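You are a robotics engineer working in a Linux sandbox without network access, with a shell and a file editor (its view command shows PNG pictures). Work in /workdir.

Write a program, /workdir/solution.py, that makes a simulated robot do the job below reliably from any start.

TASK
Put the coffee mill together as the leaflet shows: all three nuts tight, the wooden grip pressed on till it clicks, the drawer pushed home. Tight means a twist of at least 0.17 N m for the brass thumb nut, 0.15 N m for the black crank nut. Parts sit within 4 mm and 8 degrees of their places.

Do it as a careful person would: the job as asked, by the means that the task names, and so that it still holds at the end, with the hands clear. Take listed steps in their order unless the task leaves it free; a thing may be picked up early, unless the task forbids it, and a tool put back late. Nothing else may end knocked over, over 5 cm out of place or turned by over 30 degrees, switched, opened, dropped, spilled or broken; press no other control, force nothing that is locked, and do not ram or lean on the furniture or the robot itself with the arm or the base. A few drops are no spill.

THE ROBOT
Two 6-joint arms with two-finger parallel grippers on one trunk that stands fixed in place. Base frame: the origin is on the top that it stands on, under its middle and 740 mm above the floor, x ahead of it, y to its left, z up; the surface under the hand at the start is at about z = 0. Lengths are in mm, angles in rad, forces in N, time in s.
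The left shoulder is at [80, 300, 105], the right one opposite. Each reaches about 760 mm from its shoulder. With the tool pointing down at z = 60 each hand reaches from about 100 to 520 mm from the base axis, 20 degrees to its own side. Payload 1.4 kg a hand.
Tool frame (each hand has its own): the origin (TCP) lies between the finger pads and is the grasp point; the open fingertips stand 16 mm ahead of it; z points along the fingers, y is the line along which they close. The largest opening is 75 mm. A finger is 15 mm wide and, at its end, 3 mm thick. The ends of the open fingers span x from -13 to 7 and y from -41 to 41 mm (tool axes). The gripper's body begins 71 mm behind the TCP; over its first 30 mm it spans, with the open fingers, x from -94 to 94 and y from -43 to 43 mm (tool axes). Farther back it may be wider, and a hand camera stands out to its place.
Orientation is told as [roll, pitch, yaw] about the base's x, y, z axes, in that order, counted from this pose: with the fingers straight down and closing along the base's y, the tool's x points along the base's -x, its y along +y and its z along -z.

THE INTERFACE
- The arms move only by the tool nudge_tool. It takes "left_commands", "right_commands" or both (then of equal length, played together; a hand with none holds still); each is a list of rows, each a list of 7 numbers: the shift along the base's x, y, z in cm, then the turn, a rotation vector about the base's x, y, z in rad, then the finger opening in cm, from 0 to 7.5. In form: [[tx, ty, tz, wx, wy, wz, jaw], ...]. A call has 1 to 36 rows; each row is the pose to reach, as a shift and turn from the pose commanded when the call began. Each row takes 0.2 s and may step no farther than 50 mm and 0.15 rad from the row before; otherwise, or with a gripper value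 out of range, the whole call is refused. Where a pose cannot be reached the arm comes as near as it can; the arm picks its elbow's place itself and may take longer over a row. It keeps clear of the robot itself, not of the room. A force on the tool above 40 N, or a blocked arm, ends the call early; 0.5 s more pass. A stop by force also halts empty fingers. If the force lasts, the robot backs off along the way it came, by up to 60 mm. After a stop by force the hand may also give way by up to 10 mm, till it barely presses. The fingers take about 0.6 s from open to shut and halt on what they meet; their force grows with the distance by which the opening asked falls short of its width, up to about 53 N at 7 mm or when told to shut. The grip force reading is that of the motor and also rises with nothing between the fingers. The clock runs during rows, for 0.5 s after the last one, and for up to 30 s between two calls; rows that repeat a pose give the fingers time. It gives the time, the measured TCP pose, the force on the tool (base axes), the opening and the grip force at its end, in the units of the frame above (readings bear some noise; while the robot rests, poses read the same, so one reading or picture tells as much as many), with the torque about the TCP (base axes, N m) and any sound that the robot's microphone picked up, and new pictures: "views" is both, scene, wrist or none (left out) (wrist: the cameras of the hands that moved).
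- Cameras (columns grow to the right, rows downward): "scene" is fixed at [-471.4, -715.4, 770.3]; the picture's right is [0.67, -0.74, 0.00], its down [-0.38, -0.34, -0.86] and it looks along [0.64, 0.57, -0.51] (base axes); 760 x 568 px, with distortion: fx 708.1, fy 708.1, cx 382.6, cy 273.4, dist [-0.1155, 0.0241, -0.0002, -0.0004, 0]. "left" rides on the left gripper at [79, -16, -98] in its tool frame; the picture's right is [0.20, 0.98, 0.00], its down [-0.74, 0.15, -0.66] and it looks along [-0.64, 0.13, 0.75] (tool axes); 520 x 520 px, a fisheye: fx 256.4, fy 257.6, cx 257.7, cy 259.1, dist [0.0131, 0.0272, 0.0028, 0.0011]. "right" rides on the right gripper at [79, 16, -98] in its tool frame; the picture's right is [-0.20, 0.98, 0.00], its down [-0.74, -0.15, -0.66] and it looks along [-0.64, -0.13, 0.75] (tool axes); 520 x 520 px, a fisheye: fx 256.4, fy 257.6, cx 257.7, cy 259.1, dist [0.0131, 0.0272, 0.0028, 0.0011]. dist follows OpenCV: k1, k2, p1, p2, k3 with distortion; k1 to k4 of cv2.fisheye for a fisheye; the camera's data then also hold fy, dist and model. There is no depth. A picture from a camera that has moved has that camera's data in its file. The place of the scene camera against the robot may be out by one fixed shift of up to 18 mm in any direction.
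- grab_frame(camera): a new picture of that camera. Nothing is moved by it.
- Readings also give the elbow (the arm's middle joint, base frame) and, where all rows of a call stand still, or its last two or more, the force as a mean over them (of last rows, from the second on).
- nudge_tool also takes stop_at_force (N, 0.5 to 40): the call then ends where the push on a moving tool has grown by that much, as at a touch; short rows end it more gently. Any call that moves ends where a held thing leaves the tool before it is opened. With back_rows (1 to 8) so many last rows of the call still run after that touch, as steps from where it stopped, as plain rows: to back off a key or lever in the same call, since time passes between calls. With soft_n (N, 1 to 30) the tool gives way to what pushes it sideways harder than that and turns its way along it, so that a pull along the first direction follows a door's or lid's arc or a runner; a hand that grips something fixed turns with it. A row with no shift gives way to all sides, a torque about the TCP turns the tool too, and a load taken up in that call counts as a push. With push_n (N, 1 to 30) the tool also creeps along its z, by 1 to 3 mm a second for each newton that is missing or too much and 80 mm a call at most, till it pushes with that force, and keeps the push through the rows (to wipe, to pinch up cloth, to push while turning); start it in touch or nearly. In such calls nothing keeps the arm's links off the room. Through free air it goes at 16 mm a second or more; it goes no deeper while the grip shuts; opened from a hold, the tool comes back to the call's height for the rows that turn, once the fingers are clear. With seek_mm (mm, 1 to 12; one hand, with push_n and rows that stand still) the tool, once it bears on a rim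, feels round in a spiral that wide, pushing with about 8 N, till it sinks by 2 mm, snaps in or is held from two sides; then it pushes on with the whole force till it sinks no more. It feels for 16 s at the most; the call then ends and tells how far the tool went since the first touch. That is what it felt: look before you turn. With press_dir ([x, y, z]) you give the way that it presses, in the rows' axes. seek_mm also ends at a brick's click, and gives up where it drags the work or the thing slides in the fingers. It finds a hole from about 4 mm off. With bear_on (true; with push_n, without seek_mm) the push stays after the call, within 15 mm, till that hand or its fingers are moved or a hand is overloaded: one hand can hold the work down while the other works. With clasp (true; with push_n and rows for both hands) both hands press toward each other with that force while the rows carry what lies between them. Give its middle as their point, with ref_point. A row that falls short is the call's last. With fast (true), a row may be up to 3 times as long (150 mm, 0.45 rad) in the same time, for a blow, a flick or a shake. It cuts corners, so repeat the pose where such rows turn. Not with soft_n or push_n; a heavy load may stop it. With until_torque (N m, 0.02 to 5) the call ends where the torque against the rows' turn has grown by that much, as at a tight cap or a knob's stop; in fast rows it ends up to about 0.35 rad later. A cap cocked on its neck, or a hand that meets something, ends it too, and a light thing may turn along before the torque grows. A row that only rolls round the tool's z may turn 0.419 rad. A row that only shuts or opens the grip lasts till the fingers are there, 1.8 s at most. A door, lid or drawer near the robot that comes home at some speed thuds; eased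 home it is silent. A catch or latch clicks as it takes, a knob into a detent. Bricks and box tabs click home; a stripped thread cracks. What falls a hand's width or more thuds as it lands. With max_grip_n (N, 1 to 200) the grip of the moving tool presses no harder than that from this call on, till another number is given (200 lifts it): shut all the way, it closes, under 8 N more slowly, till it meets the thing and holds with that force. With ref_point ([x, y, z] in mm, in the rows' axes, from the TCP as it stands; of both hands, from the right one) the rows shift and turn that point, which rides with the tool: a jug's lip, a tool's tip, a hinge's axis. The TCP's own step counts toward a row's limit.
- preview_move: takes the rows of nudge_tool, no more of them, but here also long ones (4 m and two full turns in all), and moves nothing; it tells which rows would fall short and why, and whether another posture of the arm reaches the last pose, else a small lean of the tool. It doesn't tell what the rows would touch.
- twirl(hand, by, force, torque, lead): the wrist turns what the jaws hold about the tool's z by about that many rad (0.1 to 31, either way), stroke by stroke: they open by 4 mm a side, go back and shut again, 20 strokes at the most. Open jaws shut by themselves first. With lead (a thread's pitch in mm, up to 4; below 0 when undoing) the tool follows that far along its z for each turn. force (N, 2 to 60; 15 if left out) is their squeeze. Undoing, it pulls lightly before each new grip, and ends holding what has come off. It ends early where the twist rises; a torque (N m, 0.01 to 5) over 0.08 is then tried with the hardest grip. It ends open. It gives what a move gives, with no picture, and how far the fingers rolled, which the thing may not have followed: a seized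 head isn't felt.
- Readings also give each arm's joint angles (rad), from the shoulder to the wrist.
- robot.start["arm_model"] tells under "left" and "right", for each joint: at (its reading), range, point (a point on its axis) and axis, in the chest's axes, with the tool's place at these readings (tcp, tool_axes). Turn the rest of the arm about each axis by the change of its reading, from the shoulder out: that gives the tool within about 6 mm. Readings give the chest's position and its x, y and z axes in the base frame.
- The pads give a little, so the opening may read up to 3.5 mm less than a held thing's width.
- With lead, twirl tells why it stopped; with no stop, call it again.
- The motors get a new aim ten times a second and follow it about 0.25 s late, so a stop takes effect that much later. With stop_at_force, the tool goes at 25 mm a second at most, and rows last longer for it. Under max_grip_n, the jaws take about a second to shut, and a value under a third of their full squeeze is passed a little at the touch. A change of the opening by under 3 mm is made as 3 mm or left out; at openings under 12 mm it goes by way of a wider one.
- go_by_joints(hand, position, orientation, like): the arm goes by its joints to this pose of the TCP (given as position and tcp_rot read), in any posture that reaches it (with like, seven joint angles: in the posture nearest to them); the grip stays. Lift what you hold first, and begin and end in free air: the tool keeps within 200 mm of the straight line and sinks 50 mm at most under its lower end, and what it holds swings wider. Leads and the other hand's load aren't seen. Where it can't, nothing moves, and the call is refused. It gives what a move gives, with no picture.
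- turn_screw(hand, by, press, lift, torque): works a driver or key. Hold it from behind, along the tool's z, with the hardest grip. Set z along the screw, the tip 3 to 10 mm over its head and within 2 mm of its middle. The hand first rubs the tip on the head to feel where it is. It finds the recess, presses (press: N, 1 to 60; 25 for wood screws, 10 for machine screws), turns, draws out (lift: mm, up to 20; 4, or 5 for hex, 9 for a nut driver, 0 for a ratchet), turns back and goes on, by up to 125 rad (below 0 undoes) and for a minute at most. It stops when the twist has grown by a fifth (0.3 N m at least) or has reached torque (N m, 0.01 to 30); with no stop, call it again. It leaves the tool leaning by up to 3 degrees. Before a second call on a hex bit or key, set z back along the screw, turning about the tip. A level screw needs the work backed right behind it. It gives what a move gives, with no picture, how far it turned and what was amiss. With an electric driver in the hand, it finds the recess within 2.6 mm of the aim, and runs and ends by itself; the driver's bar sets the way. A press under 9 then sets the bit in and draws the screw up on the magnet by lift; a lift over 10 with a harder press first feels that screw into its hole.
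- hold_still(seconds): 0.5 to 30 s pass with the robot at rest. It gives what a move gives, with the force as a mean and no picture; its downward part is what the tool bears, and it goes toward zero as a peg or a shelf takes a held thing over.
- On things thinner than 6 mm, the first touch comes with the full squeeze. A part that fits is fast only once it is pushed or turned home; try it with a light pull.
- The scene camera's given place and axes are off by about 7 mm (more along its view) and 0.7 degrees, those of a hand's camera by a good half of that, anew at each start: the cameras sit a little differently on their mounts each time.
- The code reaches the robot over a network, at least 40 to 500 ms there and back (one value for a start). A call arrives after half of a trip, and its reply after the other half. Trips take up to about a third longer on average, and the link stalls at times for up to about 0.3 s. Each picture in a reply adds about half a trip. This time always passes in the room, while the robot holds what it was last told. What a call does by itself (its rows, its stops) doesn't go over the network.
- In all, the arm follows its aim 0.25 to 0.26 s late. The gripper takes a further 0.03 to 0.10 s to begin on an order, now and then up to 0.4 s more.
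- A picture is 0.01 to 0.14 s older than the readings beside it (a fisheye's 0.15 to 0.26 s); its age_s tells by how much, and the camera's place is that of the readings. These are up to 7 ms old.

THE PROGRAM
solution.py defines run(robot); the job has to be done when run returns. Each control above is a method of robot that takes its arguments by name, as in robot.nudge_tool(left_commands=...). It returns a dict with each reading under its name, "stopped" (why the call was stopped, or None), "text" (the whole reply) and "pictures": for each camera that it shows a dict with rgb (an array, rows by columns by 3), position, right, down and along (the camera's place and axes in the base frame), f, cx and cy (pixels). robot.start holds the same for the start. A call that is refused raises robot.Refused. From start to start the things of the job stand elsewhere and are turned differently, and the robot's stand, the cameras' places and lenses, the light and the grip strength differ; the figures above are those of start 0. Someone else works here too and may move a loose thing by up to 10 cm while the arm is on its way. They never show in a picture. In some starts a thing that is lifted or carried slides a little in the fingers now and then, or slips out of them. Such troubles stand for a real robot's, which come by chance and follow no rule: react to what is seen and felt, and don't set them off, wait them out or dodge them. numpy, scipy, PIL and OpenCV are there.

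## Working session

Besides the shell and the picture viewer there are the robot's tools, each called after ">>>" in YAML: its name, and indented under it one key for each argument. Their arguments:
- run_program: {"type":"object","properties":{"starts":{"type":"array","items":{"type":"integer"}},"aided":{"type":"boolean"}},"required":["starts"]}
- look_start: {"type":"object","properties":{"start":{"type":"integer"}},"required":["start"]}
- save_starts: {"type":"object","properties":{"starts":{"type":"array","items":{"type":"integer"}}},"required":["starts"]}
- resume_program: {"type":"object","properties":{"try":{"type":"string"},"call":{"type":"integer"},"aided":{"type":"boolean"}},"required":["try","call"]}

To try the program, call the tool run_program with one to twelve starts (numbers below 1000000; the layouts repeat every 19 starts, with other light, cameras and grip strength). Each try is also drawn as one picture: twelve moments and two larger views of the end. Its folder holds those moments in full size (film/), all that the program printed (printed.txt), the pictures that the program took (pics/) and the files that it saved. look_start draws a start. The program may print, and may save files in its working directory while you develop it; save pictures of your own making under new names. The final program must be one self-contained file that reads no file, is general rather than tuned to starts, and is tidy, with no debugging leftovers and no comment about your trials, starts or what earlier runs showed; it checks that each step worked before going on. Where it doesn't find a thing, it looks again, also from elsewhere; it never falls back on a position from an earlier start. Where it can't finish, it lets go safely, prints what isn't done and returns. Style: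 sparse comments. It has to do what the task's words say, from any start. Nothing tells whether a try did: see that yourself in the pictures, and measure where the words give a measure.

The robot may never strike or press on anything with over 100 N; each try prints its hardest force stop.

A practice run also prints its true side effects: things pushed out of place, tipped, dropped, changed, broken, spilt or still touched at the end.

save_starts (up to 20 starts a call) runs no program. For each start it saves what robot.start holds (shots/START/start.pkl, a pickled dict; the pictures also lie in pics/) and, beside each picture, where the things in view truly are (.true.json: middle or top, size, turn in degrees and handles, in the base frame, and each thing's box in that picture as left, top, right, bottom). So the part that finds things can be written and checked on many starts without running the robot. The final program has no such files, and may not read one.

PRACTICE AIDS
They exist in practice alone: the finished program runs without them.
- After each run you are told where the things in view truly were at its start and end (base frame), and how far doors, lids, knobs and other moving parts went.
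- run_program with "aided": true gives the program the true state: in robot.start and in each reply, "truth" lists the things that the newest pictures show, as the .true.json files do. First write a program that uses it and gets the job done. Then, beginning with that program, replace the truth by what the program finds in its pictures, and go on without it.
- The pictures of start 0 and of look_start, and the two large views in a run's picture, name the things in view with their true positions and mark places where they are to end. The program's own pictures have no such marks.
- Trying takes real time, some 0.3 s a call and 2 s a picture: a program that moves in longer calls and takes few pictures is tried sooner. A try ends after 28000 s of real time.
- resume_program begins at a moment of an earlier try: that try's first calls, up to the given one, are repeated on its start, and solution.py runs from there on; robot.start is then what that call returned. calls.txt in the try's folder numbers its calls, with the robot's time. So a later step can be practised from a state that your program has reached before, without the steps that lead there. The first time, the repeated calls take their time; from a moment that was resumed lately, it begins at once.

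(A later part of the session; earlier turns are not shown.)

```bash
cd /workdir; ls -la . dev runs; wc -l dev/*.py
```

```text
.:
total 68
drwxr-xr-x  7 agent agent  4096 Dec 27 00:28 .
drwxr-xr-x 22 root  root   4096 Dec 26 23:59 ..
drwxr-xr-x  2 agent agent  4096 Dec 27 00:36 dev
drwxr-xr-x  2 agent agent  4096 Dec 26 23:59 pics
drwxr-xr-x  9 agent agent  4096 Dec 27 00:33 runs
drwxr-xr-x 21 agent agent  4096 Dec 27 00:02 shots
-rw-r--r--  1 agent agent 35862 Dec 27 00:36 solution.py
drwxr-xr-x  3 agent agent  4096 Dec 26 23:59 start0

dev:
total 1032
drwxr-xr-x 2 agent agent   4096 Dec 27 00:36 .
drwxr-xr-x 7 agent agent   4096 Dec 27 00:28 ..
-rw-r--r-- 1 agent agent  10336 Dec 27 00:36 arm.py
-rw-r--r-- 1 agent agent   2613 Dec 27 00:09 arm0.py
-rw-r--r-- 1 agent agent   3434 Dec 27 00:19 ba.py
-rw-r--r-- 1 agent agent   1481 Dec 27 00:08 cam.py
-rw-r--r-- 1 agent agent   2496 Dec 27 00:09 ex1.py
-rw-r--r-- 1 agent agent   1696 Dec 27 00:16 ex2.py
-rw-r--r-- 1 agent agent   1667 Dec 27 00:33 ex3.py
-rw-r--r-- 1 agent agent   1552 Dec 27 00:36 ex4.py
-rw-r--r-- 1 agent agent   1499 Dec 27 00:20 fb.py
-rw-r--r-- 1 agent agent   3581 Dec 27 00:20 finger.pkl
-rw-r--r-- 1 agent agent    796 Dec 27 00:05 k0.py
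-rw-r--r-- 1 agent agent    973 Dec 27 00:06 k1.py
-rw-r--r-- 1 agent agent   2767 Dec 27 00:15 kin.py
-rw-r--r-- 1 agent agent    858 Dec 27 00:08 mont.py
-rw-r--r-- 1 agent agent   2825 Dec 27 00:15 objs0.pkl
-rw-r--r-- 1 agent agent   5473 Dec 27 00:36 parts.py
-rw-r--r-- 1 agent agent   5817 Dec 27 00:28 shp.py
-rw-r--r-- 1 agent agent   7143 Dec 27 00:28 solids.py
-rw-r--r-- 1 agent agent    382 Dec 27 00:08 t1.py
-rw-r--r-- 1 agent agent   2158 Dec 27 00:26 t10.py
-rw-r--r-- 1 agent agent    694 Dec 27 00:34 t11.py
-rw-r--r-- 1 agent agent    613 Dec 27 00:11 t2.py
-rw-r--r-- 1 agent agent    724 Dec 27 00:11 t3.py
-rw-r--r-- 1 agent agent    708 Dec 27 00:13 t4.py
-rw-r--r-- 1 agent agent   1011 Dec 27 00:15 t5.py
-rw-r--r-- 1 agent agent    863 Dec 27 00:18 t6.py
-rw-r--r-- 1 agent agent   1751 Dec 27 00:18 t7.py
-rw-r--r-- 1 agent agent    805 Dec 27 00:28 t8.py
-rw-r--r-- 1 agent agent   2038 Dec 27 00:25 t9.py
-rw-r--r-- 1 agent agent   1934 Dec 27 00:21 tools.py
-rw-r--r-- 1 agent agent   7110 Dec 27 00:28 view.py
-rw-r--r-- 1 agent agent   3209 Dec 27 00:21 wb.py
-rw-r--r-- 1 agent agent 128032 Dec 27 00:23 wb0.pkl
-rw-r--r-- 1 agent agent 378924 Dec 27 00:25 wb1.pkl
-rw-r--r-- 1 agent agent 376332 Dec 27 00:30 wb2.pkl
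-rw-r--r-- 1 agent agent   1405 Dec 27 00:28 wb2.py

runs:
total 36
drwxr-xr-x 9 agent agent 4096 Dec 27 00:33 .
drwxr-xr-x 7 agent agent 4096 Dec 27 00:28 ..
drwxr-xr-x 4 agent agent 4096 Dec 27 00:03 002_start0
drwxr-xr-x 4 agent agent 4096 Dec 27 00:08 003_start0
drwxr-xr-x 4 agent agent 4096 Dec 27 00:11 004_start0
drwxr-xr-x 4 agent agent 4096 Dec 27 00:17 005_start0
drwxr-xr-x 4 agent agent 4096 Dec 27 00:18 005_start16
drwxr-xr-x 4 agent agent 4096 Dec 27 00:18 005_start3
drwxr-xr-x 4 agent agent 4096 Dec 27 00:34 006_start3
  240 dev/arm.py
   56 dev/arm0.py
   57 dev/ba.py
   37 dev/cam.py
   45 dev/ex1.py
   29 dev/ex2.py
   27 dev/ex3.py
   25 dev/ex4.py
   31 dev/fb.py
   16 dev/k0.py
   16 dev/k1.py
  110 dev/kin.py
   18 dev/mont.py
   97 dev/parts.py
   52 dev/shp.py
  147 dev/solids.py
    5 dev/t1.py
   28 dev/t10.py
   12 dev/t11.py
   14 dev/t2.py
   16 dev/t3.py
   14 dev/t4.py
   26 dev/t5.py
   13 dev/t6.py
   28 dev/t7.py
   11 dev/t8.py
   26 dev/t9.py
   36 dev/tools.py
  138 dev/view.py
   53 dev/wb.py
   22 dev/wb2.py
 1445 total
```

```bash
cd /workdir/dev; cat kin.py cam.py solids.py view.py
```

```text
import numpy as np
import cv2
from collections import namedtuple
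from scipy.spatial import ConvexHull
from scipy.spatial.transform import Rotation

UP = np.array([0.0, 0.0, 1.0])
DOWN = np.diag([-1.0, 1.0, -1.0])
WRIST_TO_TCP = np.array([44.0, 0.0, 166.3])
Q_LOW = np.array([-2.5, -1.5, 0.06, -1.53, -1.5, -2.05])
Q_HIGH = np.array([2.5, 2.03, 3.0, 1.53, 1.5, 2.05])


def vec(*a):
    return np.array(a, float)


def unit(v):
    return v / np.linalg.norm(v)


def rot(w):
    return cv2.Rodrigues(np.asarray(w, float))[0]


def rotvec(R):
    return Rotation.from_matrix(R).as_rotvec()


def rx(a):
    c, s = np.cos(a), np.sin(a)
    return np.array([[1, 0, 0], [0, c, -s], [0, s, c]])


def ry(a):
    c, s = np.cos(a), np.sin(a)
    return np.array([[c, 0, s], [0, 1, 0], [-s, 0, c]])


def rz(a):
    c, s = np.cos(a), np.sin(a)
    return np.array([[c, -s, 0], [s, c, 0], [0, 0, 1]])


def wrap(a, period=2 * np.pi):
    return (a + period / 2) % period - period / 2


def pose(R=np.eye(3), p=(0, 0, 0)):
    T = np.eye(4)
    T[:3, :3], T[:3, 3] = R, p
    return T


def inv(T):
    return pose(T[:3, :3].T, -T[:3, :3].T @ T[:3, 3])


def apply(T, pts):
    return np.asarray(pts, float) @ T[:3, :3].T + T[:3, 3]


def shoulder(side):
    return vec(60, 300 if side == 'left' else -300, 105)


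def forward(side, q):
    A = rz(q[0])
    elbow = shoulder(side) + A @ (vec(20, 0, 0) + ry(q[1]) @ vec(0, 0, 264))
    pitch = elbow + A @ ry(q[1] + q[2]) @ vec(-60, 0, 245)
    B = A @ ry(q[1] + q[2] + q[3])
    R = B @ rx(q[4]) @ rz(q[5])
    return pose(R, pitch + 74 * B[:, 2] + R @ WRIST_TO_TCP)


def inverse(side, T):
    R = T[:3, :3]
    w = T[:3, 3] - R @ WRIST_TO_TCP - shoulder(side)
    q1 = np.arctan2(w[1], w[0])
    L = rz(-q1) @ R
    q5 = -np.arcsin(np.clip(L[1, 2], -1, 1))
    s = np.arctan2(L[0, 2], L[2, 2]) % (2 * np.pi)
    q6 = np.arctan2(L[1, 0], L[1, 1])
    r, z = np.hypot(w[0], w[1]) - 20 - 74 * np.sin(s), w[2] - 74 * np.cos(s)
    a, b = 264.0, np.hypot(60, 245)
    c = (r * r + z * z - a * a - b * b) / (2 * a * b)
    if abs(c) > 0.995:
        return None
    bend = np.arccos(c)
    q2 = np.arctan2(r, z) - np.arctan2(b * np.sin(bend), a + b * c)
    q3 = bend + np.arctan2(60, 245)
    return vec(q1, q2, q3, s - q2 - q3, q5, q6)


def margin(q):
    return -9.0 if q is None else min((q - Q_LOW).min(), (Q_HIGH - q).min())


def hand_frame(yaw, tilt=0.0, roll=0.0):
    return rz(yaw) @ ry(-tilt) @ DOWN @ rz(roll)


def read_pose(r, side):
    return pose(Rotation.from_euler('xyz', r[side + '_tcp_rot']).as_matrix() @ DOWN, r[side + '_position'])


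def read_joints(r, side):
    a = r[side + '_joint angles']
    s = -1 if side == 'left' else 1
    return vec(s * a[0], a[1], a[3], a[4], s * (a[5] - np.pi / 2), s * a[6])
class Lens:
    def __init__(self, pic):
        self.f = vec(pic['f'], pic.get('fy', pic['f']))
        self.c = vec(pic['cx'], pic['cy'])
        self.k = np.array(pic.get('dist', np.zeros(5)), float)
        self.fisheye = pic.get('model') == 'fisheye'

    def radius(self, t):
        k, t2 = self.k, t * t
        return t * (1 + t2 * (k[0] + t2 * (k[1] + t2 * (k[2] + t2 * k[3]))))

    def project(self, P):
        P = np.asarray(P, float)
        if self.fisheye:
            r = np.maximum(np.hypot(P[..., 0], P[..., 1]), 1e-9)
            xy = P[..., :2] * (self.radius(np.arctan2(r, P[..., 2])) / r)[..., None]
        else:
            xy = P[..., :2] / np.maximum(P[..., 2:], 1e-3)
            r2 = np.minimum((xy * xy).sum(-1, keepdims=True), 1.5)
            xy = xy * (1 + r2 * (self.k[0] + r2 * self.k[1]))
        return xy * self.f + self.c

    def rays(self, uv):
        xy = (np.asarray(uv, float) - self.c) / self.f
        d = np.maximum(np.hypot(xy[..., 0], xy[..., 1]), 1e-9)
        t = d.copy()
        for _ in range(12):
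            t = t * d / (self.radius(t) if self.fisheye else t * (1 + t * t * (self.k[0] + t * t * self.k[1])))
        if not self.fisheye:
            t = np.arctan(t)
        return np.concatenate([xy * (np.sin(t) / d)[..., None], np.cos(t)[..., None]], -1)


def camera_pose(pic):
    R = np.array([pic['right'], pic['down'], pic['along']], float).T
    u, _, vt = np.linalg.svd(R)
    return pose(u @ vt, pic['position'])
class Lathe:
    """Solid of revolution about z; the (r, z) outline runs anticlockwise."""

    def __init__(self, outline, at=(0, 0, 0), R=np.eye(3)):
        self.T = pose(R, at)
        self.Ti = inv(self.T)
        self.a = np.array(outline, float)
        self.d = np.roll(self.a, -1, 0) - self.a
        self.length = np.linalg.norm(self.d, axis=1)
        self.n = np.c_[self.d[:, 1], -self.d[:, 0]] / self.length[:, None]
        self.crease = (self.n * np.roll(self.n, 1, 0)).sum(1) < 0.85
        self.low = self.a[:, 1].min() - 1
        grid = np.zeros((int((self.a[:, 1].max() - self.low + 2) * 4), int(self.a[:, 0].max() * 4 + 8)), np.uint8)
        cv2.fillPoly(grid, [np.round((self.a - [0, self.low]) * 64).astype(np.int32)], 1, shift=4)
        self.grid = cv2.erode(grid, np.ones((5, 5), np.uint8)) > 0
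        ring = np.arange(16) * np.pi / 8
        self.corners = apply(self.T, [(r * np.cos(t), r * np.sin(t), z) for r, z in self.a for t in ring])

    def inside(self, P):
        P = apply(self.Ti, P)
        h, w = self.grid.shape
        i = np.clip((P[..., 2] - self.low) * 4 + 0.5, 0, h - 1).astype(int)
        j = np.minimum(np.hypot(P[..., 0], P[..., 1]) * 4 + 0.5, w - 1).astype(int)
        return self.grid[i, j]

    def edges(self, eye, step):
        """Edge samples seen from the eye: points, tangents, kinds (0 none, 1 crease, 2 contour)."""
        e = apply(self.Ti, eye)
        rho, phi = np.hypot(e[0], e[1]) + 1e-6, np.arctan2(e[1], e[0])
        offset = self.n[:, 1] * (e[2] - self.a[:, 1]) - self.n[:, 0] * self.a[:, 0]
        i, u = spread(np.where(self.a[:, 0] > 0.1, np.maximum(2 * np.pi * self.a[:, 0] / step, 10), 0))
        t = phi + 2 * np.pi * u
        here = self.n[i, 0] * rho * np.cos(t - phi) + offset[i] > 0
        last = self.n[i - 1, 0] * rho * np.cos(t - phi) + offset[i - 1] > 0
        P = [np.c_[self.a[i, 0] * np.cos(t), self.a[i, 0] * np.sin(t), self.a[i, 1]]]
        D = [np.c_[-np.sin(t), np.cos(t), 0 * t]]
        kind = [np.where(here != last, 2, here & self.crease[i])]
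        wall = (np.abs(self.n[:, 0]) > 0.05) & (self.a[:, 0] + self.d[:, 0] / 2 > 0.1)
        i, u = spread(np.where(wall, self.length / step + 0.5, 0))
        c = -offset[i] / (self.n[i, 0] * rho)
        r, z = (self.a[i] + self.d[i] * u[:, None]).T
        dr, dz = (self.d[i] / self.length[i, None]).T
        for sign in (-1, 1):
            t = phi + sign * np.arccos(np.clip(c, -1, 1))
            P.append(np.c_[r * np.cos(t), r * np.sin(t), z])
            D.append(np.c_[dr * np.cos(t), dr * np.sin(t), dz])
            kind.append(2 * ((np.abs(c) < 1) & (self.n[i, 0] > 0)))
        return apply(self.T, np.vstack(P)), np.vstack(D) @ self.T[:3, :3].T, np.concatenate(kind)


class Hull:
    """Convex solid spanned by its corners."""

    def __init__(self, corners):
        self.corners = np.array(corners, float)
        hull = ConvexHull(self.corners)
        self.planes = np.unique(hull.equations.round(5), axis=0)
        ends, faces = [], []
        for f, around in enumerate(hull.neighbors):
            for k, g in enumerate(around):
                if g > f and hull.equations[f, :3] @ hull.equations[g, :3] < 0.9999:
                    ends.append(sorted(np.delete(hull.simplices[f], k)))
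                    faces.append(hull.equations[[f, g]])
        order = sorted(range(len(ends)), key=ends.__getitem__)
        ends, self.faces = self.corners[np.array(ends)[order]], np.array(faces)[order]
        self.a, self.d = ends[:, 0], ends[:, 1] - ends[:, 0]
        self.length = np.linalg.norm(self.d, axis=1)
        self.crease = (self.faces[:, 0, :3] * self.faces[:, 1, :3]).sum(1) < 0.85

    def inside(self, P):
        return (P @ self.planes[:, :3].T + self.planes[:, 3]).max(-1) < -0.35

    def edges(self, eye, step):
        front = self.faces[..., :3] @ eye + self.faces[..., 3] > 0
        kind = np.where(front[:, 0] != front[:, 1], 2, front[:, 0] & self.crease)
        i, u = spread(self.length / step + 0.5)
        kind = np.minimum(kind[i], self.limit[i, (u * 40).astype(int)])
        return self.a[i] + self.d[i] * u[:, None], self.d[i] / self.length[i, None], kind

    def join(self, shape):
        """Drops edges that run flush into a neighbouring solid."""
        P = self.a[:, None] + self.d[:, None] * ((np.arange(40) + 0.5) / 40)[:, None]
        n, m = 0.7 * self.faces[:, None, 0, :3], 0.7 * self.faces[:, None, 1, :3]
        covered = shape.inside(P + n - m) | shape.inside(P - n + m)
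        self.limit = np.where(covered, shape.inside(P + n + m), 2)


def spread(counts):
    counts = counts.astype(int)
    i = np.repeat(np.arange(len(counts)), counts)
    return i, (np.arange(len(i)) - (np.cumsum(counts) - counts)[i] + 0.5) / counts[i]


def box(x0, x1, y0, y1, z0, z1):
    return Hull([(x, y, z) for x in (x0, x1) for y in (y0, y1) for z in (z0, z1)])


def tube(inner, outer, z0, z1, at=(0, 0, 0)):
    return Lathe([(inner, z0), (outer, z0), (outer, z1), (inner, z1)], at)


class Shape:
    def __init__(self, *solids):
        self.solids = solids
        self.corners = np.vstack([s.corners for s in solids])
        self.low, self.high = self.corners.min(0), self.corners.max(0)
        self.middle = (self.low + self.high) / 2
        self.radius = np.linalg.norm(self.corners - self.middle, axis=1).max()
        self.bounds = [(s.corners.min(0) - 0.5, s.corners.max(0) + 0.5) for s in solids]
        self.steps = [round(np.linalg.norm(high - low) / 45, 1) for low, high in self.bounds]
        for s in solids:
            if isinstance(s, Hull):
                s.join(self)

    def inside(self, P):
        flat = P.reshape(-1, 3)
        hit = np.zeros(len(flat), bool)
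        for s, (low, high) in zip(self.solids, self.bounds):
            near = np.flatnonzero((flat[:, 2] > low[2]) & (flat[:, 2] < high[2]))
            near = near[((flat[near] > low) & (flat[near] < high)).all(1)]
            if len(near):
                hit[near] |= s.inside(flat[near])
        return hit.reshape(P.shape[:-1])

    def hides(self, P, eye):
        """Which points are hidden from the eye by this shape (both in its frame)."""
        far = np.linalg.norm(eye - P, axis=1)
        ray = (eye - P) / far[:, None]
        ray[np.abs(ray) < 1e-6] = 1e-6
        a, b = (self.low - P) / ray, (self.high - P) / ray
        t0, t1 = np.maximum(np.minimum(a, b).max(1), 0.7), np.minimum(np.maximum(a, b).min(1), far)
        hidden, k = np.zeros(len(P), bool), np.flatnonzero(t1 > t0)
        if len(k):
            u = np.linspace(0, 1, int(min(14 + (t1 - t0).max() / 2, 60))) ** 1.5
            t = t0[k, None] + (t1 - t0)[k, None] * u
            hidden[k] = self.inside(P[k, None] + ray[k, None] * t[..., None]).any(1)
        return hidden

    def all_edges(self, eye, step):
        found = [s.edges(eye, max(step, least)) for s, least in zip(self.solids, self.steps)]
        return [np.concatenate(a) for a in zip(*found)]

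    def edges(self, eye, step):
        P, D, kind = self.all_edges(eye, step)
        k = np.flatnonzero(kind)
        k = k[~self.hides(P[k], eye)]
        return P[k], D[k], kind[k], k
class View:
    """A picture with its lens, its camera pose and its colour gradients."""

    def __init__(self, pic, C=None):
        self.lens = Lens(pic)
        self.C = camera_pose(pic) if C is None else C
        self.rgb = np.asarray(pic['rgb'])[..., :3].astype(np.float32)
        smooth = cv2.GaussianBlur(self.rgb, (0, 0), 0.8)
        self.gx = cv2.Sobel(smooth, -1, 1, 0, scale=0.125)
        self.gy = cv2.Sobel(smooth, -1, 0, 1, scale=0.125)
        self.level = cv2.GaussianBlur(smooth.mean(2), (0, 0), 1.5) + 25
        h, w = self.level.shape
        y, x = np.mgrid[:h, :w]
        self.valid = (x > 2) & (y > 2) & (x < w - 3) & (y < h - 3)
        if self.lens.fisheye:
            self.valid &= np.hypot(x - w / 2, y - h / 2) < 0.555 * w
        self.depth = np.where(self.valid, 1e4, 0).astype(np.float32)

    def mask_hand(self, mount, gap):
        """Notes for each pixel how far the camera sees before its own hand is in the way."""
        top, bottom = 180, 366
        y, x = np.mgrid[top:bottom:2, :self.depth.shape[1]:2]
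        rays = self.lens.rays(np.stack([x, y], -1) + 0.5) @ mount[:3, :3].T
        near = np.full(x.shape, 1e4, np.float32)
        for sign in (1, -1):
            eye, ray = mount[:3, 3] * [1, sign, 1] - [0, gap / 2, 0], rays * [1, sign, 1]
            for part in FINGER.solids:
                slope = ray @ part.planes[:, :3].T + 1e-9
                t = (0.6 - part.planes[:, 3] - part.planes[:, :3] @ eye) / slope
                enter, leave = np.where(slope < 0, t, 0).max(-1), np.where(slope > 0, t, 1e4).min(-1)
                near = np.where(enter < leave, np.minimum(near, enter + 3), near)
        near = cv2.erode(np.kron(near, np.ones((2, 2))).astype(np.float32), np.ones((3, 3), np.uint8))
        self.depth[top:bottom] = np.minimum(self.depth[top:bottom], near[:, :self.depth.shape[1]])
        self.depth[bottom:] = 0
        self.valid = self.depth > 1e3

    def sees(self, uv, far=1e3):
        h, w = self.depth.shape
        row, col = np.clip(uv[..., 1] + 0.5, 0, h - 1).astype(int), np.clip(uv[..., 0] + 0.5, 0, w - 1).astype(int)
        return self.depth[row, col] > far

    def pixels(self, P):
        return self.lens.project(apply(inv(self.C), P))

    def outline(self, shape, T, others=(), px=3.0):
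        """Visible edge samples of a shape whose pose in the camera's frame is T."""
        eye = inv(T)[:3, 3]
        step = px * np.linalg.norm(eye - shape.middle) / self.lens.f[0]
        P, D, kind, index = shape.edges(eye, step)
        Q = apply(T, P)
        uv = self.lens.project(Q)
        along = self.lens.project(Q + 0.1 * D @ T[:3, :3].T) - uv
        size = np.linalg.norm(along, axis=1)
        far = np.linalg.norm(Q, axis=1)
        keep = self.sees(uv, far) & (Q[:, 2] > 5) & (size * far > 0.03 * self.lens.f[0])
        for other, U in others:
            if other is not shape and keep.any():
                Ui = inv(U)
                keep[keep] = ~other.hides(apply(Ui, Q[keep]), Ui[:3, 3])
        along = along[keep] / size[keep, None]
        return Outline(P[keep], uv[keep], np.c_[-along[:, 1], along[:, 0]], kind[keep], far[keep], index[keep], step)

    def across(self, uv, normal):
        """Gradient across the edge, and how far it stands out as an edge of that direction (0 to 1)."""
        gx, gy = sample(self.gx, uv), sample(self.gy, uv)
        nx, ny = normal[..., :1], normal[..., 1:]
        g2, t2 = ((gx * nx + gy * ny) ** 2).sum(-1), ((gy * nx - gx * ny) ** 2).sum(-1)
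        contrast = g2 / (0.055 * sample(self.level, uv)) ** 2
        return np.sqrt(g2), contrast / (1 + contrast) * (g2 / (g2 + t2 + 1e-6)) ** 3

    def peaks(self, line, reach):
        s = np.arange(-reach - 1.0, reach + 2)
        uv = line.uv[:, None] + line.normal[:, None] * s[:, None]
        g, quality = self.across(uv, line.normal[:, None])
        a, b, c = g[:, :-2], g[:, 1:-1], g[:, 2:]
        top = (b > a) & (b >= c) & self.sees(uv[:, 1:-1], line.far[:, None])
        place = s[1:-1] + np.where(top, 0.5 * (a - c) / np.minimum(a - 2 * b + c, -1e-6), 0)
        return place, top * quality[:, 1:-1] * np.sqrt(b / (g.max(1, keepdims=True) + 1e-6))


Outline = namedtuple('Outline', 'points uv normal kind far index step')
Fit = namedtuple('Fit', 'x cov score seen')


def sample(image, uv):
    flat = np.ascontiguousarray(uv, np.float32).reshape(-1, 2)
    if not len(flat):
        return np.zeros(uv.shape[:-1] + image.shape[2:], np.float32)
    grid = np.resize(flat, (-(-len(flat) // 256), 256, 2))
    out = cv2.remap(image, grid, None, cv2.INTER_LINEAR, borderMode=cv2.BORDER_REPLICATE)
    return out.reshape((-1,) + image.shape[2:])[:len(flat)].reshape(uv.shape[:-1] + image.shape[2:])


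def moved(T, x, about=None):
    """T shifted by x[:3] and turned by x[3:] about a point (outer axes)."""
    R, c = rot(x[3:6]), T[:3, 3] if about is None else about
    return pose(R @ T[:3, :3], R @ (T[:3, 3] - c) + c + x[:3])


def match(place, quality, shift, width):
    gap = place - shift[:, None]
    w = quality * np.exp(-0.5 * (gap / width) ** 2)
    total = w.sum(1)
    return (w * place).sum(1) / (total + 1e-9), total / (total + 0.2), total


def fit(items, poses, prior, x=None, reaches=(7, 4, 2, 2)):
    """Edge fit of the (view, shape) items; poses(x) gives their poses in the cameras' frames."""
    prior = np.asarray(prior, float)
    info = np.diag(prior ** -2.0) if prior.ndim == 1 else np.linalg.inv(prior)
    n = len(info)
    x = np.zeros(n) if x is None else np.array(x, float)
    H, score, seen = info, np.zeros(len(items)), np.zeros(len(items), int)
    for reach in reaches:
        Ts, nudged = poses(x), [poses(x + 1e-4 * e) for e in np.eye(n)]
        J, found, owner, weight = [], [], [], []
        for k, (view, shape) in enumerate(items):
            others = [(s, T) for (v, s), T in zip(items, Ts) if v is view]
            line = view.outline(shape, Ts[k], others)
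            dT = np.array([U[k][:3] for U in nudged])
            uv = view.lens.project(line.points @ dT[:, :, :3].transpose(0, 2, 1) + dT[:, None, :, 3])
            J.append(((uv - line.uv) * line.normal).sum(-1).T / 1e-4)
            found.append(view.peaks(line, reach))
            owner.append(np.full(len(line.uv), k))
            weight.append(np.where(line.kind == 2, 1.0, 0.4))
        J, owner, weight = np.vstack(J), np.concatenate(owner), np.concatenate(weight)
        place, quality = (np.vstack(a) for a in zip(*found))
        dx = np.zeros(n)
        for width in np.geomspace(max(reach / 1.6, 1.0), max(reach / 4, 0.7), 8):
            target, w, _ = match(place, quality, J @ dx, width)
            w = w * weight / (2.5 * width ** 2)
            H = info + J.T @ (J * w[:, None])
            dx = np.linalg.solve(H, J.T @ (w * target) - info @ x)
        x = x + dx
        support = np.minimum(match(place, quality, J @ dx, 0.8)[2], 1)
        seen = np.bincount(owner, minlength=len(items))
        score = np.bincount(owner, support * weight, len(items)) / (np.bincount(owner, weight, len(items)) + 1e-6)
    return Fit(x, np.linalg.inv(H), score, seen)
```

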